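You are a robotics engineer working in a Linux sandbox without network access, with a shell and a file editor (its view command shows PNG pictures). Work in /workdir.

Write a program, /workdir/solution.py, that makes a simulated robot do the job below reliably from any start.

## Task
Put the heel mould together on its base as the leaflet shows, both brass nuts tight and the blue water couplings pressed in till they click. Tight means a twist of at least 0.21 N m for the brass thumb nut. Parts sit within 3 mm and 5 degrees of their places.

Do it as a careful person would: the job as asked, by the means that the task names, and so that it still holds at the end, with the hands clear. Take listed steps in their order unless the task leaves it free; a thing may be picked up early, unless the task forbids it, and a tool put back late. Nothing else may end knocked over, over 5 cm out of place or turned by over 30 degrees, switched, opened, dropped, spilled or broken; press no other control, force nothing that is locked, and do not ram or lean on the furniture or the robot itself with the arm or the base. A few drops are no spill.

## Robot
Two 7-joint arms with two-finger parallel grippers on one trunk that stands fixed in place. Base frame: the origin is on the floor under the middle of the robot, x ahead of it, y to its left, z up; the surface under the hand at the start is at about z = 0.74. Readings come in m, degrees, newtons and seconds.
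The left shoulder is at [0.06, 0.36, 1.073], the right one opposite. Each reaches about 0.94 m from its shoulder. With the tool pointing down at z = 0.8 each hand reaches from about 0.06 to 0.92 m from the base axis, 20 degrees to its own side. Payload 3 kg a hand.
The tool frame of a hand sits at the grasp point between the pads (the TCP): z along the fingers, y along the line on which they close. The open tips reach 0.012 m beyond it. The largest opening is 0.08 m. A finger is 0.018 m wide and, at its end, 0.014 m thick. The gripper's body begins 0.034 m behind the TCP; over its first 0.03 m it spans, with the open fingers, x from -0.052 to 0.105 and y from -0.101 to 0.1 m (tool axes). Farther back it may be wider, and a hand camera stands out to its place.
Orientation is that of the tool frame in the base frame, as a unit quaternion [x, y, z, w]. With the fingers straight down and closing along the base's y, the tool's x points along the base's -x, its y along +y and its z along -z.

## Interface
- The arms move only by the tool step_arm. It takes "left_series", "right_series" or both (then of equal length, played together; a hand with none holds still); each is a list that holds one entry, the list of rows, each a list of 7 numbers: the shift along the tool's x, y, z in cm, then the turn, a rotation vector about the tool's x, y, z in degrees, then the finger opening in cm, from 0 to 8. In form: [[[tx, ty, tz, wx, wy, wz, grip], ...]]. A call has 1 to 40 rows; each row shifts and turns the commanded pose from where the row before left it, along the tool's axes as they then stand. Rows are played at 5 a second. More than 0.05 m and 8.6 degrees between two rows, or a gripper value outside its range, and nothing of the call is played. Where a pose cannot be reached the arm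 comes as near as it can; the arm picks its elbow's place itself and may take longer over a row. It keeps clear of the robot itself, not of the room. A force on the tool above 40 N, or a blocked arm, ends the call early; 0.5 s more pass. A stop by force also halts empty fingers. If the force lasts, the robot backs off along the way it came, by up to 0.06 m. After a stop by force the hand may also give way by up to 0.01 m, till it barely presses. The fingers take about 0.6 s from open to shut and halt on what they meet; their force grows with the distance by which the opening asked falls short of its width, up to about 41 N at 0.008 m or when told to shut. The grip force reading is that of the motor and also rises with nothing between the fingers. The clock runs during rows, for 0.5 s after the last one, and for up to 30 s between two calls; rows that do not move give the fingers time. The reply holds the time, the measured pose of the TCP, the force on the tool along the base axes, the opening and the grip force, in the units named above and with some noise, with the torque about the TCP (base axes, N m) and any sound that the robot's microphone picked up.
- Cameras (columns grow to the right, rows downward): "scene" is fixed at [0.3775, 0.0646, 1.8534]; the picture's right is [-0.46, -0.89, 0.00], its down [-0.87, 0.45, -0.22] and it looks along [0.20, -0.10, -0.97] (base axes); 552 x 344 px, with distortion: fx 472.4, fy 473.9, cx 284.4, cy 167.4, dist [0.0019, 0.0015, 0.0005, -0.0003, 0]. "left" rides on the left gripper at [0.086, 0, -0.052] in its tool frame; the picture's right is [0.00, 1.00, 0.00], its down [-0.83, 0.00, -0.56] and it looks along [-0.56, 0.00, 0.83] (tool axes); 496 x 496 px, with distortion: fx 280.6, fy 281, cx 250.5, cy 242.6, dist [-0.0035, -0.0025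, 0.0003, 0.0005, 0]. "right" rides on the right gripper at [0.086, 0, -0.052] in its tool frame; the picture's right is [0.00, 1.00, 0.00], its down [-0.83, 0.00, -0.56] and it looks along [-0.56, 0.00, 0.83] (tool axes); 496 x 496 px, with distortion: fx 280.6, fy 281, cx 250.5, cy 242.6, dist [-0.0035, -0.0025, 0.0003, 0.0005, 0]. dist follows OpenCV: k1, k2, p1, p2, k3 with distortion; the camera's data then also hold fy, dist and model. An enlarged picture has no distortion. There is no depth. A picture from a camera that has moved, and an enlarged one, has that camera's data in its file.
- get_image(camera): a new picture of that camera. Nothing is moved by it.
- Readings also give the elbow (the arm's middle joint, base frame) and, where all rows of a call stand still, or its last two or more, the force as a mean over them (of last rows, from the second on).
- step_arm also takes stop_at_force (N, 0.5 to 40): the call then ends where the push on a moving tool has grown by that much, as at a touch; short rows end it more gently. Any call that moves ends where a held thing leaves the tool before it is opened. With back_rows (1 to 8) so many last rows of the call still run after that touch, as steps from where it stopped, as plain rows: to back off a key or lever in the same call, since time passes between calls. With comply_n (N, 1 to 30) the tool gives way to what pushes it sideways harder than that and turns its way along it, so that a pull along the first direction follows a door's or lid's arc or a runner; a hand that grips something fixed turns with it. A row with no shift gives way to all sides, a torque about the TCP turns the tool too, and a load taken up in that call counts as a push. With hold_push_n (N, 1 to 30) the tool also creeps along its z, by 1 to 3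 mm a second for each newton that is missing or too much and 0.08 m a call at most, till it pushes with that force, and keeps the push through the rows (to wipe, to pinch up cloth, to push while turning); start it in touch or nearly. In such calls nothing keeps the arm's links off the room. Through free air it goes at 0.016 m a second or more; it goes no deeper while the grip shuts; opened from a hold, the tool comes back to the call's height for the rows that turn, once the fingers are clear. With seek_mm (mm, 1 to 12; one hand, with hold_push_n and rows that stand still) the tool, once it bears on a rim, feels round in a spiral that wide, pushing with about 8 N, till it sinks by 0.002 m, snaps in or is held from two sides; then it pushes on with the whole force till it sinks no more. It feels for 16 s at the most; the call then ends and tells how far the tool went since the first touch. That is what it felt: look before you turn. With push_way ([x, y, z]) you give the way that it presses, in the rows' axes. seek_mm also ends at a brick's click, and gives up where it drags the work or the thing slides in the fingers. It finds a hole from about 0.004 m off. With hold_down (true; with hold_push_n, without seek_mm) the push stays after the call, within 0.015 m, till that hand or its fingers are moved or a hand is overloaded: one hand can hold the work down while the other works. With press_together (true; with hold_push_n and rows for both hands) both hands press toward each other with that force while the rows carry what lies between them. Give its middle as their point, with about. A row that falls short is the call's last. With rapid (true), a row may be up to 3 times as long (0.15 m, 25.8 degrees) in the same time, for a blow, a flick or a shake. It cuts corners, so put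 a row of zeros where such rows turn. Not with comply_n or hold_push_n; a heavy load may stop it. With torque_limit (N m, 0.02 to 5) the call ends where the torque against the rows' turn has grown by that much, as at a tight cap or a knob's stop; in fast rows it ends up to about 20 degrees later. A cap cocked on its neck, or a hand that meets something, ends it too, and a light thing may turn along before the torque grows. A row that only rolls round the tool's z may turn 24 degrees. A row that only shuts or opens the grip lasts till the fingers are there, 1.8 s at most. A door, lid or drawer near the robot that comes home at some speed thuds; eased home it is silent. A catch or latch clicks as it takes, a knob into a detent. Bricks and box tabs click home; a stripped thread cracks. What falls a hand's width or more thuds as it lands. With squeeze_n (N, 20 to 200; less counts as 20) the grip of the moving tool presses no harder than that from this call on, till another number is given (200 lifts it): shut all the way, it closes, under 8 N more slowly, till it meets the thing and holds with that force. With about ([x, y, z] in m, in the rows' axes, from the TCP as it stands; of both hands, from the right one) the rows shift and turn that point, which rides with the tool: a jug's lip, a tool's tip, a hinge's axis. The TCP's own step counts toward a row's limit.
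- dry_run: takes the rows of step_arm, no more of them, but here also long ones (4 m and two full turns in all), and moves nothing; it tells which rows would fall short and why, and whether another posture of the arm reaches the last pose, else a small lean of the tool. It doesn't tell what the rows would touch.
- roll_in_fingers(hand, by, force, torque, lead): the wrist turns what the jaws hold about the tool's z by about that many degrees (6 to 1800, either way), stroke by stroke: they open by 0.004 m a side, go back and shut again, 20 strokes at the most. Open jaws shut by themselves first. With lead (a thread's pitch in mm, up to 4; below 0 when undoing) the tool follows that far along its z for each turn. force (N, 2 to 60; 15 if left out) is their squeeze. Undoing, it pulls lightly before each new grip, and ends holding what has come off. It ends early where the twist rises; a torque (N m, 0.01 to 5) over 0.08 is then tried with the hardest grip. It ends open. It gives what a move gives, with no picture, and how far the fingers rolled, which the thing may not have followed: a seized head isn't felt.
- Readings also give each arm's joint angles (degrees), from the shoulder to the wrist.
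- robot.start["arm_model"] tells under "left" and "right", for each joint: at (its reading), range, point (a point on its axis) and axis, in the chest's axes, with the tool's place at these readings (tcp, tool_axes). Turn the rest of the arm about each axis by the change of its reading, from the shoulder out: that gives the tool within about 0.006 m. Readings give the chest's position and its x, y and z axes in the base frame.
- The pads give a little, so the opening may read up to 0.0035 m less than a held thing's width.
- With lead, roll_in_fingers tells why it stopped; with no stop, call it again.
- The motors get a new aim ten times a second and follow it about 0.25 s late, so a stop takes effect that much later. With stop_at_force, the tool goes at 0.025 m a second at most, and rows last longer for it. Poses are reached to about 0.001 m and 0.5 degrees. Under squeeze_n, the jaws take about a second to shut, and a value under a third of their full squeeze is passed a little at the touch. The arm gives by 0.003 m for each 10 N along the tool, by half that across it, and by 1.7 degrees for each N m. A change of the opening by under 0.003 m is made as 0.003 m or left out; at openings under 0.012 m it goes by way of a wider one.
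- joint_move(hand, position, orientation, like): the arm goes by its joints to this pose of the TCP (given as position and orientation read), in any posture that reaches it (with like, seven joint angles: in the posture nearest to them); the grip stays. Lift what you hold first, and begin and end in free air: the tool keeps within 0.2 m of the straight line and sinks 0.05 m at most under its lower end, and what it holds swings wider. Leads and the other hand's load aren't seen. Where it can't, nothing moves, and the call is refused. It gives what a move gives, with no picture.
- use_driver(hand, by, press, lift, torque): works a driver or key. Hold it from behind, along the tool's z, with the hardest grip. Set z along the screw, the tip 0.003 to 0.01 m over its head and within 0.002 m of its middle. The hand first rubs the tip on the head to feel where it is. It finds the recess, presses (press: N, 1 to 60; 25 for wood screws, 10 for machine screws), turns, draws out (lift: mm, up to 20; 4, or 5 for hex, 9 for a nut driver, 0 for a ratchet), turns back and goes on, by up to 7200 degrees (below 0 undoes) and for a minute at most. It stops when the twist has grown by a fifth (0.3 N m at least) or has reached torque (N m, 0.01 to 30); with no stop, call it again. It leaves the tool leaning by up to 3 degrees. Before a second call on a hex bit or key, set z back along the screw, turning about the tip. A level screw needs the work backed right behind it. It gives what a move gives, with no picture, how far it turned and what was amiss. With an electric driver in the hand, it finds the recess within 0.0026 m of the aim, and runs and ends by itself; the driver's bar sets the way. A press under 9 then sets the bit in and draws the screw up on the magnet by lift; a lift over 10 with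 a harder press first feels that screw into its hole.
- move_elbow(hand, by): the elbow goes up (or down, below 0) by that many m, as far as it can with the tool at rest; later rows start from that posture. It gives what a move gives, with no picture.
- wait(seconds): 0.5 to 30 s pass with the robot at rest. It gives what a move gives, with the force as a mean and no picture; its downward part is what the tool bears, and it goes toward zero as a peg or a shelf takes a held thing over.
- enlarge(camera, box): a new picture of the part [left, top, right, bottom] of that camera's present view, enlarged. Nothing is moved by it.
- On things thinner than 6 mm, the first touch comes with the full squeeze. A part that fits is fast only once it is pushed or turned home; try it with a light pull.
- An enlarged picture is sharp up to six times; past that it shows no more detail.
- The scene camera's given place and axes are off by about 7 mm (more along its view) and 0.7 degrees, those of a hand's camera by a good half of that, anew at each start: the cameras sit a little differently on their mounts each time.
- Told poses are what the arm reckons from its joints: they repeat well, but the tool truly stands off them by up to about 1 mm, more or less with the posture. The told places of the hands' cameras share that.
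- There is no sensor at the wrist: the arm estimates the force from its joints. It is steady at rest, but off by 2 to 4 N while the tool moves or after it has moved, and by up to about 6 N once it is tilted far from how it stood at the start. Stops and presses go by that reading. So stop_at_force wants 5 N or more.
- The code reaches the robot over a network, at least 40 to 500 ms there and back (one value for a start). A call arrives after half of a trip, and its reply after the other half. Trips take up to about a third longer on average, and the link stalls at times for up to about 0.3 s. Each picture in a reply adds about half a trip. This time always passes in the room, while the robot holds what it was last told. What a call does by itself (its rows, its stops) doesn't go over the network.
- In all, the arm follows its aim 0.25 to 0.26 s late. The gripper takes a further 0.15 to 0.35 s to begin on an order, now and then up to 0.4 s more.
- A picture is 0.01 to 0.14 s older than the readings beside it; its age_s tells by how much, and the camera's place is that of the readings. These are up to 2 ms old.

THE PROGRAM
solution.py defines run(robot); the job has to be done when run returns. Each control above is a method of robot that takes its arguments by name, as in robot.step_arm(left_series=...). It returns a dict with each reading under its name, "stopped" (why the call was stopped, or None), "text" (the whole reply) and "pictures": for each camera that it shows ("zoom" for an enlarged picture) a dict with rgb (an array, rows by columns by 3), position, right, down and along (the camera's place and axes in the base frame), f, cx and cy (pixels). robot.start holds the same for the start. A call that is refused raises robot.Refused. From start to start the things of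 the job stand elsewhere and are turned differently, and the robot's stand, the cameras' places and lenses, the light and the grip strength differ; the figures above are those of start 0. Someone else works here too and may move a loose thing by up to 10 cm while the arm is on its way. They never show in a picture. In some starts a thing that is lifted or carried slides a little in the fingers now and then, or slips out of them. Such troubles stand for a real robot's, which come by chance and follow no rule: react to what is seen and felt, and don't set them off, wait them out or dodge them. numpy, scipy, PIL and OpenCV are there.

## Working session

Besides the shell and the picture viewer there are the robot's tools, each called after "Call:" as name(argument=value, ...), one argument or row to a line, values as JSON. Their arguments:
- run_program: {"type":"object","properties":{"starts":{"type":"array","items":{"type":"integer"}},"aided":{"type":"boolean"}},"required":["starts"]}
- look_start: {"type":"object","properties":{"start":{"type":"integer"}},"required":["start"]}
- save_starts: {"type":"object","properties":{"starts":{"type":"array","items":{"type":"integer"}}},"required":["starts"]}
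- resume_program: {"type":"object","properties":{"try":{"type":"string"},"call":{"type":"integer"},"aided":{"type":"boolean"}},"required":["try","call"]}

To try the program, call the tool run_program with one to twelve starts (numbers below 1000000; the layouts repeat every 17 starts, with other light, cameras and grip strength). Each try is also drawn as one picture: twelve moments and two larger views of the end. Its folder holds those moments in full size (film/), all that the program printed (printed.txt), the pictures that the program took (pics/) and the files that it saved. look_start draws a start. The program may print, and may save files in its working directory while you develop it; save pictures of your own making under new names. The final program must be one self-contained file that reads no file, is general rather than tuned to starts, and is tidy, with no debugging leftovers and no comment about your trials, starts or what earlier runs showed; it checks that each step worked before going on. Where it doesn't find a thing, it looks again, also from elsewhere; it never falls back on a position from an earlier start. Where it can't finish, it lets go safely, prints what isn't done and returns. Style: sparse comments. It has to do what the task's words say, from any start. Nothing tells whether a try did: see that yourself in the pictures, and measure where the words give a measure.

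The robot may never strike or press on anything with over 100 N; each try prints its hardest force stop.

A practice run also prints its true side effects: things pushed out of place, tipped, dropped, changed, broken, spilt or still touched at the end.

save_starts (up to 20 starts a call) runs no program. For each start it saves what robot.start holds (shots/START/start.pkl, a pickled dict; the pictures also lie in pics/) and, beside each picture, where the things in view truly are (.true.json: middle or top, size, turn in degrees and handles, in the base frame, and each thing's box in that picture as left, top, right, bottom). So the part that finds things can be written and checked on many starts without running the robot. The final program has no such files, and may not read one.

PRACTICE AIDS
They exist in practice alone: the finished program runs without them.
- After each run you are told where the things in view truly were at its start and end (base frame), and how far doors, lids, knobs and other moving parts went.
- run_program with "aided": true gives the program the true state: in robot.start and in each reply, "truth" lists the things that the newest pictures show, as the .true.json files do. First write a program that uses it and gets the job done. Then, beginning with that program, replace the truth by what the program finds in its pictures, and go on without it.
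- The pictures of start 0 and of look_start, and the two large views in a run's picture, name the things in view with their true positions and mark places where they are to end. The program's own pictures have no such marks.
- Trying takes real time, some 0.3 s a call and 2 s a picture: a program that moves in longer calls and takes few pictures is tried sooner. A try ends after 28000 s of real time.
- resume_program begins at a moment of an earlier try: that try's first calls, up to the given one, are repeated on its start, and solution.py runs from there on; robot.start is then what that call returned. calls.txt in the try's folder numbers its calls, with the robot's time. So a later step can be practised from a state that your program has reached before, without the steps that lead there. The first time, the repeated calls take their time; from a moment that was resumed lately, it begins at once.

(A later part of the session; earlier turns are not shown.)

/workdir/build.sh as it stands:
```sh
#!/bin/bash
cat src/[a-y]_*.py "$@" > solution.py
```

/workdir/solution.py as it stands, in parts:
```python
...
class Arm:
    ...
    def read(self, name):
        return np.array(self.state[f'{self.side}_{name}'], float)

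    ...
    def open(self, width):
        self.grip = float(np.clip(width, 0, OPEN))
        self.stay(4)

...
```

```bash
cd /workdir; cat src/g_work.py
```

```text
HAND = np.vstack([PALM, fingers(0, OPEN / 2, OPEN)])
TOUCH = 10


class Mover:
    """Moves the hands over the table and looks at things."""

    def __init__(self, bench, arms):
        self.bench, self.arms = bench, arms
        self.move = self.held = None

    def routes(self, arm, start, target, load=None, but=()):
        """Ways over everything from one pose to another, straight or by the near side of the table; the best first."""
        relief, found = self.bench.relief(*but, least=0.05), []
        cloud = HAND if load is None else np.vstack([HAND, load])
        inward = [Pose(end.R, np.clip(end.p, (0.47, -0.45, 0), (0.5, 0.45, 9))) for end in (start, target)]
        for via in ([], inward[:1], inward[1:], inward):
            ends = [start, *via, target]
            R, p = stacked([start] + [pose for a, b in zip(ends, ends[1:]) for pose in arm.between(a, b, 0.012, 5)])
            lowest = floors(cloud, R, p, relief, (10,)).max() + 0.012
            for floor in lowest + 0.02 * np.arange(8):
                cost, forearm = arm.posture(R, np.maximum(p, (-9, -9, floor)))
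                if headroom(forearm, relief).min() > 0:
                    break
            cost = floor - TABLE + 0.04 * len(via) + 0.3 * (cost.max() == np.inf)
            stops = [Pose(end.R, np.maximum(end.p, (-9, -9, floor))) for end in ends] + [target]
            if cost < 0.2 and not via:
                yield stops
            else:
                found.append((cost, stops))
        yield from (stops for _, stops in sorted(found, key=lambda pair: pair[0]))

    def over(self, pose, least=0.06, cloud=HAND):
        """The pose raised till the hand is clear of everything, however wide it opens."""
        floor = floors(cloud, *stacked([pose]), self.bench.relief(), (10,))[0, 0]
        return Pose(pose.R, (*pose.p[:2], max(pose.p[2] + least, floor + 0.012)))

    def load(self, arm):
        return self.held(self.move.thing.shape.skin[:500]) if self.held and self.move.arm is arm else None

    def fly(self, arm, target):
        if self.load(arm) is None and arm.grip < OPEN:
            self.drive(arm, self.over(arm.aim, 0), step=0.01)
            arm.grip = OPEN
        for stops in self.routes(arm, arm.aim, target, self.load(arm)):
            if arm.can(*stops):
                self.drive(arm, *[stop for stop in stops[:-1] for _ in range(3)], target, target)
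                note_arm(arm)
                if np.linalg.norm(arm.pose.p - target.p) < 0.01 and np.linalg.norm(rotvec(arm.pose.R @ target.R.T)) < 0.07:
                    return
                break
        raise Trouble(f'the {arm.side} hand finds no way')

    def park(self, arm):
        if not arm.is_home:
            self.fly(arm, arm.home)

    def travel(self, arm, target):
        for other in self.arms:
            if other is not arm:
                self.park(other)
        self.fly(arm, target)

    def drive(self, arm, *stops, **options):
        """A move that may be stopped only by a touch that it feels for; gives whether it was."""
        stopped = arm.go(*stops, **options)['stopped']
        self.check_hold(stopped)
        if stopped and 'stop_at_force' not in options:
            raise Trouble(f'the {arm.side} hand was {stopped}')
        return bool(stopped)

    def check_hold(self, stopped):
        if stopped and 'as was asked' not in stopped: note('  STOP', stopped, self.move and self.move.arm.width, self.move and self.move.arm.pose.p.round(3), self.move and self.move.arm.heard)
        if self.held and ('left the tool' in str(stopped) or self.move.arm.width < 3 * MM):
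            self.bench.leads.append((self.move.arm.pose @ self.held)(self.move.thing.shape.middle))
            self.held = None
            raise Mishap(f'the {self.move.thing.shape.name} slipped out')

    def lower(self, arm, end, past=0.0, force=TOUCH, first=()):
        """Goes down to a pose, or till it touches; gives how far short of it the hand stays."""
        n = 0 if self.held else int((arm.aim.p[2] - end.p[2] - 0.01) / (5 * MM))
        if n < 2 or not self.drive(arm, end.shifted(0.01 * Z), step=5 * MM, stop_at_force=force):
            self.drive(arm, *first, end.shifted(-past * Z), step=2 * MM, stop_at_force=force)
        note('  lower', ((arm.pose.p - end.p) / MM).round(1), arm.read('ft_force').round(1), arm.state['stopped'], arm.heard)
        return arm.pose.p[2] - end.p[2]

    def peer(self, point, distance, span, count=2):
        """Pictures of a place from several sides."""
        relief, options, views = self.bench.relief(), [], []
        marks = point + square(span / MM / 4, span / MM / 8)
        marks[:, 2] += np.clip(5 * MM - relief.gap(marks), 0, None)
        for arm in self.arms:
            poses = [arm.aiming(point, distance * k, attitude(yaw, lean))
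                     for k in (1, 1.35) for yaw in range(0, 360, 30) for lean in (-12, 4, 20)]
            R, p = stacked(poses)
            low = floors(HAND[::3], R, p, relief, (15,))[:, 0] + 0.02 > p[:, 2]
            for pose, cost in zip(poses, np.where(low, np.inf, reach_cost(arm, R, p, relief))):
                way = pose(arm.lens.p) - point
                hidden = (relief.gap(marks[:, None] + unit(point + way - marks)[:, None] * RAY[10:, None]) < 0).any(1).mean()
                options.append([cost + 6 * hidden + 3 * np.linalg.norm(way) / distance + arm.effort(pose), arm, pose, way])
        for _ in range(count + 4):
            cost, arm, pose, way = min(options, key=lambda option: option[0])
            if cost == np.inf or len(views) == count:
                break
            for option in options:
                option[0] += 4 * ramp(angle(option[3], way), 50, 5)
            with contextlib.suppress(Trouble):
                self.travel(arm, pose)
                views.append(arm.look(point, span))
        return views

    def confirm(self, arm, thing):
        """Fits a thing anew from where the hand hovers; gives how it has shifted, if only a little."""
        shape, bench, old, hover = thing.shape, self.bench, squared(thing.shape, thing.pose), arm.aim
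        span, relief = 2 * shape.radius + 0.04, bench.solids(thing)
        views = [arm.look(thing.middle, span)]
        if shape is not PLATE and views[0].find(old(shape.skin[:100]))[2].mean() < 0.7:
            views = self.peer(thing.middle, 0.17, span)
            self.travel(arm, hover)
        flat = thing.height < 1.5 and any(abs(old.R[2] @ rest[2]) > 0.999 for rest in shape.rests) or shape is PLATE
        pose = settle(shape, old, views, relief, 5, doubt=FLAT if flat else (2, 2, 1, 1, 1, 4))
        verdict = judge(shape, pose, views, relief, 0.6)
        shot(views[0], [(shape, pose)], 'confirm')
        note('  confirm', *verdict, *shape.apart(pose, old))
        if shape is not PLATE and (verdict.edges < 0.78 or old.R[2, 2] < 0.9):
            other = bench.identify(shape, thing.middle, views, relief, shape.rests, (max(0, thing.height),), but=(thing,))
            note('  identify', *other[0])
            if other[0].edges > verdict.edges + 0.05:
                verdict, pose = other
        if not verdict.good or verdict.edges < 0.5:
            bench.lose(thing)
            raise Mishap(f'the {shape.name} is not where it was')
        thing.pose = shape.nearest(squared(shape, pose), old)
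        shift, turned = shape.apart(thing.pose, old)
        if shift > 2.5 or turned > 4:
            raise Mishap(f'the {shape.name} lies otherwise than thought')
        return thing.pose @ old.inv()


class Worker(Mover):
    """Handles single parts and keeps the bench up to date."""

    def take(self, move):
        arm, thing = move.arm, move.thing
        self.travel(arm, self.over(move.grasp))
        grasp = self.confirm(arm, thing) @ move.grasp
        held = grasp.inv() @ thing.pose
        routes = self.routes(arm, grasp, move.goal.pose @ held.inv(), held(thing.shape.skin[:500]), (thing,))
        if not any(arm.can(grasp, *stops) for stops in routes):
            raise Trouble('the move is out of reach')
        arm.grip = move.width + ROOM
        self.drive(arm, *[self.over(grasp)] * 4)
        if self.lower(arm, grasp) > 2.5 * MM:
            raise Trouble(f'something is in the way of the {thing.shape.name}')
        held = held.shifted(((arm.pose.inv() @ thing.pose).p - held.p) * (1, 0, 1))
        arm.open(0)
        note('  shut', arm.width / MM, move.width / MM, arm.read('gripper_force'))
        if not 0.6 * move.width < arm.width < move.width + 2 * MM:
            arm.open(move.width + ROOM)
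            raise Trouble(f'the grip on the {thing.shape.name} failed')
        self.bench.things.remove(thing)
        self.move, self.held = move, held
        self.drive(arm, grasp.shifted(0.03 * Z), step=4 * MM)

    def in_hand(self):
        """Sees how the part sits in the fingers."""
        arm, shape = self.move.arm, self.move.thing.shape
        tool, start = arm.pose, arm.pose @ self.held
        views = [arm.look(start(shape.middle), 2 * shape.radius + 0.025)]
        pose = refine(shape, start, views, Relief.BARE, (1, 1, 1, 0.4, 0.6, 0.4), axes=tool.R)
        edges, tries = judge(shape, pose, views, Relief.BARE).edges, []
        if edges < 0.8:
            steps = grid(range(-12, 13), [0], range(-12, 13)) @ tool.R.T * MM
            for degrees in range(-27, 28, 3):
                turned = start.turned(turn(tool.R[:, 1], degrees), tool(PAD))
                score = scan(shape, turned, steps, views, Relief.BARE, 100) - 5 * np.linalg.norm(steps, axis=1)
                tries.append((score.max() - abs(degrees) / 500, turned.shifted(steps[score.argmax()])))
            for _, rough in sorted(tries, key=lambda t: -t[0])[:4]:
                other = refine(shape, rough, views, Relief.BARE, (2, 1, 2, 0.5, 3, 0.5), axes=tool.R)
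                if judge(shape, other, views, Relief.BARE).edges > edges + 0.05:
                    edges, pose = judge(shape, other, views, Relief.BARE).edges, other
        shot(views[0], [(shape, pose)], 'hand')
        note('  in hand', edges, ((pose(shape.middle) - start(shape.middle)) @ tool.R / MM).round(1), np.degrees(rotvec(pose.R @ start.R.T) @ tool.R).round(1))
        if edges > 0.45:
            self.held = tool.inv() @ pose

    def host_shift(self, arm, slot):
        """How far a slot seems to lie from where it is thought to be; the held part's look shares that error."""
        shape, host, view = self.move.thing.shape, self.bench.all(slot.host)[0], arm.view(5, 5, 490, 490)
        for piece in shape.pieces:
            view.cover(view.camera.local((arm.pose @ self.held)(piece)))
        relief = self.bench.solids(host)
        pose = refine(host.shape, host.pose, [view], relief, (1, 1, 0.3, 0.05, 0.05, 0.1), (1.5, 1, 0.6))
        shot(view, [(host.shape, pose)], 'host')
        note('  host', judge(host.shape, pose, [view], relief).edges, ((pose(slot.local.p) - host.pose(slot.local.p)) / MM).round(1))
        if judge(host.shape, pose, [view], relief).edges > 0.45:
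            return pose(slot.local.p) - host.pose(slot.local.p)
        return arm.pose.R[:, 1] * self.held(shape.middle)[1]

    def insert(self):
        """Brings the held part into its slot; gives the tool's pose for the part fully home."""
        arm, goal, slot = self.move.arm, self.move.goal, self.move.goal.slot
        aside = self.bench.all(slot.host)[0].pose.R @ slot.aside
        hover, gate = aside + (slot.entry + 0.012) * Z, (0.017 if aside.any() else slot.entry + 3 * MM) * Z
        self.travel(arm, (goal.settled @ self.held.inv()).shifted(hover))
        for radius in (1.5, 2.5, 1.5):
            self.in_hand()
            seat = goal.settled.shifted(self.host_shift(arm, slot)) @ self.held.inv()
            self.drive(arm, *[seat.shifted(hover)] * 3, step=5 * MM)
            if self.lower(arm, seat.shifted(aside + gate)) < 2 * MM:
                arm.aim = arm.pose
                if self.feel_in(arm, seat, seat.shifted(gate), radius * MM):
                    if aside.any():
                        snug = Pose(seat.R, (*(seat.p - aside / 2)[:2], arm.pose.p[2] + MM))
                        self.drive(arm, snug, step=MM, stop_at_force=TOUCH)
                    return seat
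            self.drive(arm, Pose(seat.R, (*arm.pose.p[:2], seat.p[2] + hover[2])), step=4 * MM)
        raise Trouble(f'the {slot.name} does not go in')

    def feel_in(self, arm, seat, gate, radius):
        """Lowers the part into its slot; where it catches, pushes harder, then tries all round."""
        goal = self.move.goal
        short = goal.pose.p - goal.settled.p
        enough = max(short[2] + 1.5 * MM, goal.slot.tight)
        self.lower(arm, seat.shifted(short), 1.5 * MM, first=[gate] * 2)
        for degrees in (None, 0, 180, 60, 240, 120, 300):
            high = arm.pose.p[2] - seat.p[2]
            if high < enough:
                return True
            if degrees is None:
                self.lower(arm, seat.shifted(short), 4 * MM, 2 * TOUCH)
            else:
                aim = seat.shifted(radius * level(degrees))
                self.drive(arm, arm.pose.shifted(4 * MM * Z), *[aim.shifted((high + 4 * MM) * Z)] * 2)
                self.lower(arm, aim.shifted(short), 2 * MM, 1.5 * TOUCH)
        return arm.pose.p[2] - seat.p[2] < max(enough, min(goal.slot.entry / 2, 6 * MM))

    def push(self, arm, force):
        """Presses down till the hand sinks no more."""
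        for _ in range(4):
            before = arm.pose.p[2]
            arm.press(force, 6)
            note('  push', (arm.pose.p[2] - before) / MM, arm.read('ft_force').round(1), arm.state['stopped'], arm.heard)
            if before - arm.pose.p[2] < 0.6 * MM:
                break

    def tighten(self, arm, seat):
        """Screws the nut down; it is tight once the twist has stopped the wrist, and at once stops it again."""
        stops = 0
        for _ in range(6):
            reply = arm.act('roll_in_fingers', by=1800, force=60, torque=0.3, lead=1.25)
            note('  roll', ((arm.pose.p - seat.p) / MM).round(1), reply['stopped'], arm.heard, arm.state['clock'])
            stops = stops * (reply['fingers rolled'] < 120) + 1 if 'torque asked' in str(reply['stopped']) else 0
            if stops == 2:
                break
        arm.grip = arm.width
        return stops == 2

    def set_down(self, pose):
        """Lowers the held part to a pose; gives how far short of it the part stays."""
        arm, end = self.move.arm, pose @ self.held.inv()
        self.travel(arm, self.over(end, 0.02, self.load(arm)))
        return self.lower(arm, end, 1 * MM)

    def let_go(self, pose):
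        """Opens a little and rises; the part is taken to be at the pose."""
        arm, thing = self.move.arm, self.move.thing
        thing.pose, self.held = pose, None
        self.bench.things.append(thing)
        if arm.grip == 0:
            arm.open(max(arm.width, self.move.width) + 5 * MM)
        self.withdraw(arm)

    def withdraw(self, arm):
        self.drive(arm, arm.pose.shifted(0.02 * Z), step=4 * MM)
        self.drive(arm, self.over(arm.aim, 0.035))
        arm.open(OPEN)

    def put_back(self):
        self.set_down(self.move.thing.pose)
        self.let_go(self.move.thing.pose)

    def transfer(self, move):
        arm, thing, goal = move.arm, move.thing, move.goal
        note('==', thing.shape.name, thing.middle.round(3), 'to', goal.slot.name if goal.slot else goal.pose.p.round(3), arm.side, move.cost, desc(move.grasp), '>', desc(goal.pose @ squared(thing.shape, thing.pose).inv() @ move.grasp), 'clock', arm.state['clock'])
        self.take(move)
        if goal.slot is None:
            if self.set_down(goal.pose) > 0.015:
                raise Trouble('the place on the table is not free')
            self.let_go(goal.settled)
            with contextlib.suppress(Trouble):
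                self.confirm(arm, thing)
            return
        snaps, seat = arm.snaps, self.insert()
        thing.slot, thing.tries = goal.slot, 0
        if goal.slot.tight and thing.shape is not NUT:
            self.push(arm, 25)
        thing.fast = self.tighten(arm, seat) if thing.shape is NUT else arm.snaps > snaps or thing.shape is not COUPLING
        self.let_go(goal.settled)
        self.inspect(arm, thing)

    def inspect(self, arm, thing):
        """Sees whether a part sits in its slot, and how high; if not, it is noted where it is, or lost."""
        shape, place, relief = thing.shape, thing.pose, self.bench.solids(thing)
        views, fits = [arm.look(thing.middle, 2 * shape.radius + 0.04)], []
        for shifts, doubt in ((np.zeros((1, 3)), (0.5, 0.5, 1)), (square(0, 1, range(28)), (0.4, 0.4, 3)), (square(12, 1.5), (3, 3, 0.4))):
            start = place.shifted(shifts[scan(shape, place, shifts, views, relief, 100).argmax()])
            pose = refine(shape, start, views, relief, (*doubt, 1, 1, 1))
            fits.append((judge(shape, pose, views, relief).edges - 0.04 * len(fits), pose))
        edges, pose = max(fits, key=lambda fit: fit[0])
        off, tilt = pose(shape.middle) - thing.middle, shape.apart(pose, place)[1]
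        shot(views[0], [(shape, pose)], 'seat')
        note('  seated', np.round([f[0] for f in fits], 2), (off / MM).round(1), tilt, thing.fast)
        thing.high = max(off[2], 0.0)
        thing.done = thing.fast and thing.high < 2 * MM and tilt < 3.5
        if edges < 0.5:
            self.bench.lose(thing)
            raise Trouble(f'the {thing.slot.name} is not seen in its place')
        if np.linalg.norm(off[:2]) > 2.5 * MM or not (thing.done or thing.slot.tight or thing.tries < 1 and shape is not CAVITY):
            thing.pose, thing.slot, thing.done, thing.tries = pose, None, False, 0
            raise Trouble(f'the {shape.name} does not sit right')

    def secure(self, thing):
        """Screws or presses home a part that is in its slot but not yet fast."""
        nut, top = thing.shape is NUT, thing.pose((0, 0, thing.shape.hull[:, 2].max()))
        note('== secure', thing.slot.name, thing.high / MM, thing.tries)
        thing.tries += 1
        tip = (0, 0, 0) if nut else (4.5 * MM, 0, 0.012)
        options = [(arm, Pose(R, top - R @ tip)) for arm in self.arms for R in map(attitude, range(0, 360, 30))]
        relief = self.bench.relief(thing)
        arm, seat = min(options, key=lambda o: reach_cost(o[0], *stacked([o[1]]), relief)[0] + o[0].effort(o[1]))
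        self.travel(arm, self.over(seat, 0.035 + thing.high))
        snaps = arm.snaps
        arm.open(0.04 if nut else 0)
        if nut:
            self.lower(arm, seat.shifted(thing.high * Z))
            thing.fast = self.tighten(arm, seat)
        else:
            self.lower(arm, seat, 1.5 * MM)
            self.push(arm, 30 if thing.slot.tight else 15)
            if thing.slot.tight and (arm.pose.p[2] > seat.p[2] + 2 * MM or not thing.fast and arm.snaps == snaps):
                self.drive(arm, arm.pose.shifted(3 * MM * Z), step=3 * MM)
                self.lower(arm, seat, 0.016, 36)
            thing.fast = thing.fast or arm.snaps > snaps
        self.withdraw(arm)
        self.inspect(arm, thing)

    def pull(self, plate, pull):
        arm = pull.arm
        note('== pull', arm.side, pull.opening, desc(pull.start), np.linalg.norm(pull.start.p - pull.end.p))
        self.travel(arm, self.over(pull.start))
        self.confirm(arm, plate)
        if not arm.can(pull.start, pull.end, self.over(pull.end)):
            raise Trouble('the plate is out of reach')
        arm.open(pull.opening)
        if self.lower(arm, pull.start) > 3 * MM:
            raise Trouble('something is in the way behind the plate')
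        self.bench.lose(plate)
        self.drive(arm, pull.end, pull.end, step=4 * MM, stop_at_force=25)
        note('  pulled', ((arm.pose.p - pull.end.p) / MM).round(1), arm.read('ft_force'), arm.state['stopped'])
        clear = arm.pose.shifted(2 * MM * unit(pull.start.p - pull.end.p))
        self.drive(arm, clear, clear, clear.shifted(0.03 * Z), step=4 * MM)
```

```bash
cd /workdir; cat src/h_job.py; cat sim.py off.py all.sh S17 lg.sh sm.sh res.sh mv.sh
```

```text
class Job:
    def __init__(self, robot):
        state = dict(robot.start)
        self.arms = [Arm(robot, state, side) for side in ('left', 'right')]
        self.bench = Bench(self.arms)
        self.planner, self.worker = Planner(self.bench, self.arms), Worker(self.bench, self.arms)
        self.sweeps, self.followed = 0, []

    def halves(self, arm, pose):
        self.worker.travel(arm, pose)
        return [arm.view(5, 30, 295, 320), arm.view(200, 30, 490, 320)]

    def find_base(self):
        views = []
        for x, y in ((0.5, 0), (0.6, 0.2), (0.55, -0.15), (0.42, 0.1)):
            views += self.halves(self.arms[0], Pose(attitude(0, 8), (x, y, TABLE + 0.4)))
            for pose in slabs(views, DARK, 90, 300, 22, np.arange(-45, 46, 2.5), 3):
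                pose = settle(BASE, pose, views[-2:], Relief.BARE, 8, (-2, 0, 2), LOOSE)
                if judge(BASE, pose, views[-2:], Relief.BARE, 1).good:
                    return Pose(turn(Z, heading(pose.R[:, 0])), (*pose.p[:2], TABLE))
        raise Trouble('the base is not to be seen')

    def sweep(self, base, round_base=False):
        """Pictures of the whole table."""
        views = []
        for arm in self.arms:
            k = np.sign(arm.shoulder[1])
            for x, y, lean in ((-0.2, 0.1, 14), (-0.18, 0.31, 14), (0, 0.31, 12), (0.15, 0.3, 6), (0.25, 0.3, -2),
                               (0.14, 0.1, 6), (-0.02, 0.1, 14)):
                with contextlib.suppress(Trouble):
                    views += self.halves(arm, arm.aiming(base((x, k * y, 0)), 0.35, attitude(0, lean)))
            for yaw, lean in ((60, 5), (-80, 5), (-170, 15)) if round_base else ():
                with contextlib.suppress(Trouble):
                    self.worker.travel(arm, arm.aiming(base((0, k * 0.04, 0.03)), 0.25, attitude(k * yaw, lean)))
                    views += [arm.look(base((0, k * y, 0.03)), 0.2) for y in (0.09, -0.04)]
        return views

    def comb(self, base):
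        """Closer pictures of the table, from several sides."""
        return [view for y in (0.33, 0.11, -0.11, -0.33) for x in (0.2, 0.04, -0.12, -0.28)
                for view in self.worker.peer(base((x, y, 0.02)), 0.25, 0.28)]

    def survey(self):
        bench, base = self.bench, self.find_base()
        views = self.sweep(base, True)
        bench.map_table(views)
        bench.base = bench.add(BASE, calibrate(views, base))
        bench.add(LEAFLET, settle(LEAFLET, bench.base.pose.shifted(0.193 * X), views, bench.solids(), 30, (-3, 0, 3)))
        bench.find(views)
        bench.map_clutter(views)
        if bench.missing():
            bench.map_clutter(self.follow_hunches(views))

    def follow_hunches(self, views, lead=None):
        """Looks closely where something like a missing part was seen, the nearer to a lead the sooner."""
        bench = self.bench
        for _ in range(4):
            hunches = [(merit - (0 if lead is None else np.linalg.norm(point - lead) / 0.1), shape, point)
                       for merit, shape, point in bench.hunches
                       if shape in bench.missing() and all(np.linalg.norm((point - old)[:2]) > 0.02 for old in self.followed)]
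            if hunches:
                merit, shape, point = max(hunches, key=lambda hunch: hunch[0])
                note('hunch', shape.name, point.round(3), merit)
                self.followed.append(point)
                close = self.worker.peer(point, 0.17, 2 * shape.radius + 0.07, 3)
                views = views + close
                bench.find(close)
                if shape in bench.missing() and close:
                    bench.find_kind(shape, close, 2, [point[:2]])
        return views

    def take_stock(self, views, lead=None):
        self.bench.review(views)
        self.bench.find(views)
        self.follow_hunches(views, lead)

    def search_base(self, shape, lead):
        """Close looks at the mould, where a part may have fallen into its slot or hardly shows by its colour."""
        bench, base = self.bench, self.bench.base.pose
        for y in sorted((-0.1, 0, 0.1), key=lambda y: np.linalg.norm(base((0, y, 0)) - lead)):
            views = self.worker.peer(base((0, y, 0.05)), 0.22, 0.19, 3)
            bench.review(views)
            for slot in self.empty(self.step()):
                if slot.shape in bench.missing() and abs(slot.local.p[1] - y) < 0.06:
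                    bench.find_in_socket(slot.shape, bench.place_of(slot), views, 0.55)
            bench.find(views)
            if shape in bench.missing() and shape in (PIN, SEAT, PILLAR) and views:
                bench.find_kind(shape, views, 2, base(grid((-0.036, 0, 0.036), y + np.array((-0.034, 0, 0.034)), [0]))[:, :2])
            if shape not in bench.missing():
                return

    def search(self, shape):
        """Looks for a missing part: first where it was last seen, then all over the table."""
        bench, base = self.bench, self.bench.base.pose
        lead = np.r_[bench.leads[-1][:2], TABLE + 0.02] if bench.leads else base.p
        bench.hunches, self.followed, fresh, bench.leads = [], [], bool(bench.leads), []
        near = (np.abs(base.local(lead)[:2]) < (0.1, 0.2)).all()
        if fresh:
            views = self.worker.peer(lead, 0.27, 0.32)
            bench.review(views)
            bench.find(views)
        if near and fresh:
            self.search_base(shape, lead)
        if shape in bench.missing():
            self.sweeps = 1 if fresh else self.sweeps + 1
            self.take_stock(self.sweep(base) if self.sweeps % 2 else self.comb(base), lead)
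        if shape in bench.missing() and not (near and fresh) and self.sweeps == 1:
            self.search_base(shape, lead)
        if shape in bench.missing() and self.sweeps > 3:
            raise Halt(f'the {shape.name} is not to be found')

    def persist(self, done, step, tries):
        """Repeats a step till it is done, whatever goes wrong in it."""
        for _ in range(tries):
            if done():
                return
            try:
                self.worker.put_back() if self.worker.held else step()
            except Trouble as trouble:
                print('Retrying:', trouble)
            checkpoint(self)
        if not done():
            raise Halt('too many tries')

    def carry(self, moves):
        try:
            self.worker.transfer(moves[0])
        except Trouble as trouble:
            self.planner.failed.append((moves[0].grasp, 0.5 if isinstance(trouble, Mishap) else 3))
            raise

    def put_aside(self, thing, depth=0):
        """One move toward getting a thing onto a free part of the table."""
        riders = self.bench.riders(thing)
        if riders:
            return self.put_aside(riders[0], depth)
        moves = self.planner.aside(thing)
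        self.carry(moves) if moves else self.make_room(thing, depth)

    def make_room(self, thing, depth=0):
        near = sorted((t for t in self.bench.loose() if t is not thing), key=lambda t: np.linalg.norm(t.middle - thing.middle))[:5]
        for group in [[t] for t in near] + [near[:n] for n in range(2, len(near) + 1)]:
            if depth < 2 and self.planner.can_take(thing, group):
                return self.put_aside(group[0], depth + 1)
        self.bench.mirages.append((thing.shape, thing.middle))
        self.bench.lose(thing)
        raise Trouble(f'no grip is found on the {thing.shape.name}')

    def plate_is_near(self):
        return any(self.bench.base.pose.local(plate.middle)[0] < 0 for plate in self.bench.all(PLATE))

    def fetch_plate(self):
        """Once the blocks stand, there is no room for a hand between them and the leaflet."""
        bench = self.bench
        if not bench.all(PLATE):
            return self.search(PLATE)
        plate = bench.all(PLATE)[0]
        centre = bench.base.pose.local(plate.middle)
        hindering = bench.riders(plate)
        moves = [] if hindering else self.planner.aside(plate)
        if moves:
            return self.carry(moves)
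        for thing in bench.loose():
            x, y, _ = bench.base.pose.local(thing.middle)
            if thing is not plate and 0.04 < x < centre[0] and abs(y - centre[1]) < 0.15 + thing.shape.radius:
                hindering.append(thing)
        if hindering:
            return self.put_aside(hindering[0])
        pulls = self.planner.pulls(plate)
        self.worker.pull(plate, pulls[0]) if pulls else self.make_room(plate)

    def empty(self, slots, tries=3):
        """The slots that are not done, but for those whose part has been given so many tries to make it fast."""
        filled = [thing.slot for thing in self.bench.things if thing.done or thing.tries >= tries]
        return [slot for slot in slots if slot not in filled]

    def step(self):
        """The first step of the leaflet that is not done."""
        return next((step for step in STEPS if self.empty(step)), [])

    def fill(self):
        """One move toward doing that step."""
        bench, slots = self.bench, self.empty(self.step())
        shape = slots[0].shape
        for thing in bench.things:
            if thing.slot in slots:
                return self.worker.secure(thing)
        loose = [thing for thing in bench.loose() if thing.shape is shape]
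        if not loose or bench.leads and bench.missing():
            return self.search(shape if shape in bench.missing() else bench.missing()[0])
        for thing, slot in itertools.product(loose, slots):
            shift, turned = shape.apart(thing.pose, bench.place_of(slot))
            if shift < 2.5 and turned < 4:
                thing.pose, thing.slot = shape.nearest(bench.place_of(slot), thing.pose), slot
                return self.worker.secure(thing)
        free = [thing for thing in loose if not bench.riders(thing)]
        moves = sorted((move for thing in free for move in self.planner.into(thing, slots)[:1]), key=lambda move: move.cost)
        strays = [thing for thing in bench.riders(bench.base) if not moves or thing is not moves[0].thing]
        if strays:
            return self.put_aside(strays[0])
        for thing in free:
            if not moves or moves[0].cost > 7:
                moves = sorted(moves + self.planner.by_way_of_table(thing, slots)[:1], key=lambda move: move.cost)
        if moves:
            return self.carry(moves)
        self.make_room(free[0]) if free else self.put_aside(bench.riders(loose[0])[0])

    def assemble(self):
        if not any(thing.slot for thing in self.bench.things):
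            self.persist(self.plate_is_near, self.fetch_plate, 25)
        self.persist(lambda: not self.step(), self.fill, 120)

    def finish(self):
        with contextlib.suppress(Trouble):
            if self.worker.held:
                self.worker.put_back()
        for arm in self.arms:
            with contextlib.suppress(Trouble):
                self.worker.park(arm)
        undone = self.empty([slot for step in STEPS for slot in step], np.inf)
        print('Not done: ' + ', '.join(slot.name for slot in undone) if undone else 'The mould is assembled.')


def run(robot):
    job = Job(robot)
    try:
        job.survey()
        job.assemble()
    except (Trouble, Halt) as trouble:
        print('Giving up:', trouble)
    job.finish()
exec(open('off.py').read())
def mock(job,quiet=False):
    W=job.bench; K=job.worker; lost=[]; T=[time.time()]; _lose=W.lose; job.n=0; job.log=[]
    def lose(t): lost.append(t); _lose(t)
    W.lose=lose
    def dt(): a=time.time()-T[0]; T[0]=time.time(); return f'{a:.0f}s'
    def transfer(m):
        t,g=m.thing,m.goal; job.n+=1
        line=f"{t.shape.name} {t.middle.round(3)[:2]} {int(angle(t.pose.R[:,2],Z))} > {g.slot.name[-8:] if g.slot else (g.pose.p.round(2)[:2].tolist(),int(angle(g.settled.R[:,2],Z)))} {m.arm.side[0]} {m.cost:.1f} {desc(m.grasp)} sk{np.degrees(m.grasp.R[2,1]):.0f} > {desc(g.pose@squared(t.shape,t.pose).inv()@m.grasp)} {dt()}"
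        job.log.append(line)
        if not quiet and (g.slot is None and t.shape is not PLATE and m.cost>4 or m.cost>5): print(line)
        t.pose,t.slot,t.done=g.settled,g.slot,g.slot is not None
        if job.n>40: raise Halt('loop')
    def pull(pl,u):
        B=W.base.pose; job.n+=1
        q=B.inv()@PLATE.nearest(pl.pose,B); al=B.local(u.start.p)[1]-q.p[1]
        if abs(al)<u.opening/2-.005: q=Pose(np.eye(3),(0.095,q.p[1],0))
        else:
            dd=np.linalg.norm(u.start.p-u.end.p)-.005; lever=.143+abs(al)-u.opening/2-.007
            q=q.turned(turn(Z,np.sign(al)*np.degrees(dd/lever)),q((0,-np.sign(al)*.143,0)))
        pl.pose=B@q
    def search(shape): raise Halt('SEARCH '+shape.name+str([t.middle.round(3) for t in lost]))
    K.transfer,K.pull,job.search=transfer,pull,search
    globals()['checkpoint']=lambda j:None
    return job
if __name__=='__main__':
    job=mock(ck(sys.argv[1]+'/ck_0.0.pkl')); t=time.time(); print('--- L',int(sys.argv[1].split('start')[1])%17)
    try: job.assemble(); print('OK',job.n,f'{time.time()-t:.0f}s plate',[l[12:60] for l in job.log if l.startswith('cover')][0])
    except Halt as t: print('FAIL',t)
"offline harness"
import pickle,glob,sys,time,json,re,os
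for f in sorted(glob.glob('/workdir/src/[a-y]_*.py')): exec(compile(open(f).read(),f,'exec'))
from mont import mont
np.set_printoptions(suppress=True,linewidth=170)
def load(f):
    start,out,*rest=pickle.load(open(f,"rb")); globals()["BASE0"]=Pose(*rest); st=dict(start); arms={s:Arm(None,st,s) for s in ('left','right')}; views=[]
    for side,pic,state in out:
        st.update({k:v for k,v in state.items() if k!='pictures'}); views.append(View(pic,arms[side]))
    return arms,views
def draw(v,things,relief=None,k=2):
    im=cv2.resize((255*(rgb_of(v)/255.)**0.75).astype(np.uint8),None,fx=k,fy=k)
    for sh,T in things:
        for s in sights(sh,T,[v],relief or Relief()):
            P=T(s.points); t=s.tangents@T.R.T*sh.pitch*MM*.3
            for a,b in zip(v.pixel(P-t),v.pixel(P+t)):
                cv2.line(im,tuple((((a+.5)*k-.5)*16).astype(int).tolist()),tuple((((b+.5)*k-.5)*16).astype(int).tolist()),(255,0,0),1,cv2.LINE_AA,4)
    return im[::-1,::-1].copy()
PAL=np.array([(40,70,110),(200,200,200),(70,40,70),(255,220,0),(255,80,30),(0,60,255),(150,110,70)])
def paint(v):
    s=v.stuff/255.; s=s*np.array([1,1,1.05,1,1,1,.9])[:,None,None]
    im=(PAL[s.argmax(0)]*s.max(0).clip(0,1)[...,None]).astype(np.uint8); im[v.hand<9]=(0,120,0); return cv2.resize(im[::-1,::-1],None,fx=2,fy=2)
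SH={s.name:s for s in (BASE,PLATE,CAVITY,PIN,LOCK,SEAT,PILLAR,NUT,SPRUE,COUPLING,RACK,LEAFLET)}
def world(d):
    arms,views=load(d+'/survey.pkl'); th,cl,top,m=pickle.load(open(d+'/world.pkl','rb')); W=Bench(); W.clutter,W.top=cl,top
    for n,R,p in th: W.add(SH[n],Pose(R,p))
    W.base=W.things[0]
    for s,a in arms.items(): a.mount=Pose(*m[s])
    return arms,views,W
def crops(views,P,things,n=3,half=45,relief=None):
    out=[]
    for v in best_views(views,np.array(P),n):
        im=draw(v,things,relief,4); u=(495-v.pixel(np.array(P)))*4
        out.append(cv2.getRectSubPix(im,(half*8,half*8),(float(u[0]),float(u[1]))))
    return out
from PIL import Image
def ck(path):
    return restore(None,path)
def zooms(tr,t0,t1=1e9):
    ns=sorted(int(os.path.basename(f).split('_')[0]) for f in glob.glob(f'runs/{tr}/pics/*_zoom.png')); ts=[float(l.split()[1]) for l in open(f'runs/{tr}/calls.txt') if 'enlarge' in l][-len(ns):]
    return [n for n,t in zip(ns,ts) if t0<t<t1]
def pic(tr,n,arm,width=.08):
    p=json.load(open(f'runs/{tr}/pics/{n:03d}_zoom.json')); p['rgb']=np.array(Image.open(f'runs/{tr}/pics/{n:03d}_zoom.png').convert('RGB'))
    arm.state[arm.side+'_gripper_width']=width; return View(p,arm)
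def views_of(tr,job,t0,t1=1e9):
    ns=sorted(int(os.path.basename(f).split('_')[0]) for f in glob.glob(f'runs/{tr}/pics/*_zoom.png')); A={a.side:a for a in job.arms}
    if os.path.exists(f'runs/{tr}/views.txt'):
        L=[l.split() for l in open(f'runs/{tr}/views.txt')]
        return [pic(tr,n,A[s],float(w)) for n,(s,w,t) in zip(ns[-len(L):],L) if t0<float(t)<t1]
    return [pic(tr,n,A['left' if json.load(open(f'runs/{tr}/pics/{n:03d}_zoom.json'))['position'][1]>0.03 else 'right']) for n in zooms(tr,t0,t1)]
def replay(tr):
    "job with the survey's views (no detection yet) and the rough base"
    L=int(tr.split('start')[1])%17
    class R: start=pickle.load(open(f'shots/{L}/start.pkl','rb'))
    job=Job(R); ns=sorted(int(os.path.basename(f).split('_')[0]) for f in glob.glob(f'runs/{tr}/pics/*_zoom.png')); A={a.side:a for a in job.arms}
    for a in job.arms: a.cast=colour_cast(np.array(Image.open(f'runs/{tr}/pics/000_{a.side}.png').convert('RGB')))
    Ls=[l.split() for l in open(f'runs/{tr}/views.txt')]; views=[]; base=None; n0=0
    while base is None:
        two=[pic(tr,ns[n0+i],A['left']) for i in (0,1)]; views+=two; n0+=2
        for pose in slabs(views, DARK, 90, 300, 22, np.arange(-45, 46, 2.5), 3):
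            pose = settle(BASE, pose, two, Relief.BARE, 8, (-2, 0, 2), LOOSE)
            if base is None and judge(BASE, pose, two, Relief.BARE, 1).good: base=Pose(turn(Z, heading(pose.R[:, 0])), (*pose.p[:2], TABLE))
    views=[]; last=None
    for n,(s,w,t) in list(zip(ns,Ls))[n0:]:
        p=json.load(open(f'runs/{tr}/pics/{n:03d}_zoom.json'))
        views.append(pic(tr,n,A[s],float(w)))
        if s=='right' and len(views)>8 and all(v.arm.side=='right' and v.camera.p[2]<TABLE+.305 for v in views[-6:]) or len(views)>=40: break
    return job,views,base
def truth_of(L):
    truth={}
    for f in glob.glob(f'shots/{L}/pics/*.true.json'):
        for x in json.load(open(f))['things']: truth[tuple(x['centre'])]=x['name']
    return truth
def save_job(job,f):
    cwd=os.getcwd(); os.chdir(os.path.dirname(f)); job.arms[0].state['clock']=0.0; checkpoint(job); os.chdir(cwd)
#!/bin/bash
# all.sh script [args]: run on all 17 stored surveys -> v/o_TRY.txt
s=$1; shift; export OMP_NUM_THREADS=1 OPENBLAS_NUM_THREADS=1
tr ' ' '\n' < S17 | xargs -P2 -I{} sh -c "python3 $s {} $* > v/o_{}.txt 2>&1"
for t in $(cat S17); do cat v/o_$t.txt; done
025_start68 024_start69 024_start70 025_start37 025_start38 025_start39 025_start40 024_start58 024_start59 024_start60 024_start61 024_start62 024_start63 024_start64 025_start65 024_start66 025_start67
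#!/bin/bash
# compact log
f=runs/$1/log.txt; [ -f $f ] || f=runs/$1/printed.txt
grep -v '^left_\|^right_\|^chest\|^clock' $f | sed -e 's/stopped in row [0-9]* ([a-z]* hand): the force on the tool changed.*/TOUCH/' -e 's/stopped in row [0-9]* ([a-z]* hand): the held thing left the tool; the commanded pose is now the measured one/SLIP/' -e 's/the twist at the wrist rose to the torque asked for/TWIST/' -e 's/  */ /g' -e 's/\[ /[/g' | cut -c1-${W:-170}
#!/bin/bash
# summary of unusual events
for d in "$@"; do echo "--- $d L$(( ${d#*start} % 17 )) grip $(./lg.sh $d | grep -m1 ' shut' | awk '{print $4}') moves $(./lg.sh $d | grep -c '^==') $(./lg.sh $d | grep CK | tail -1)"
W=${W:-150} ./lg.sh $d | awk '/^==/{h=$0; s=0; if ($0 !~ /secure/) next; print h; s=1; next} /Retry|STOP|Giving|Not done|gone|hunch|Trace|Error|dry/{if(!s&&h){sub(/ yaw.*clock/," clock",h); print h}; s=1; print "    " substr($0,1,130)}' | uniq | head -${N:-24}; done
#!/bin/bash
# res.sh TRY CLOCK [body.py] : builds solution.py that resumes from that checkpoint; prints the call number
cat src/[a-y]_*.py > solution.py
cat >> solution.py <<EOT

def run(robot):
    job = restore(robot, '$1/ck_$2.pkl')
    try:
        body(job)
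    except (Trouble, Halt) as trouble:
        print('Giving up:', trouble)
        job.finish()
def body(job):
    job.assemble(); job.finish()
EOT
[ -n "$3" ] && cat $3 >> solution.py
grep -n " $2" runs/$1/calls.txt | cut -c1-100 | tail -3
#!/bin/bash
# mv.sh TRY cols scale n n n : montage of debug shots
d=$1; c=$2; k=$3; shift 3; f=""
for n in "$@"; do f="$f $(ls runs/$d/s$(printf %03d $n)_*)"; done
python3 mont.py v/a.png $c $k $f
```

```bash
cd /workdir; ./build.sh; python3 -c "import ast;ast.parse(open('solution.py').read())"; wc -l solution.py; free -m; df -h /workdir | tail -1; du -sh runs
```

```text
2040 solution.py
               total        used        free      shared  buff/cache   available
Mem:            3984         368        3594          13         249        3616
Swap:              0           0           0
/dev/vda        252G  3.8G   78G   5% /
2.4G	runs
```

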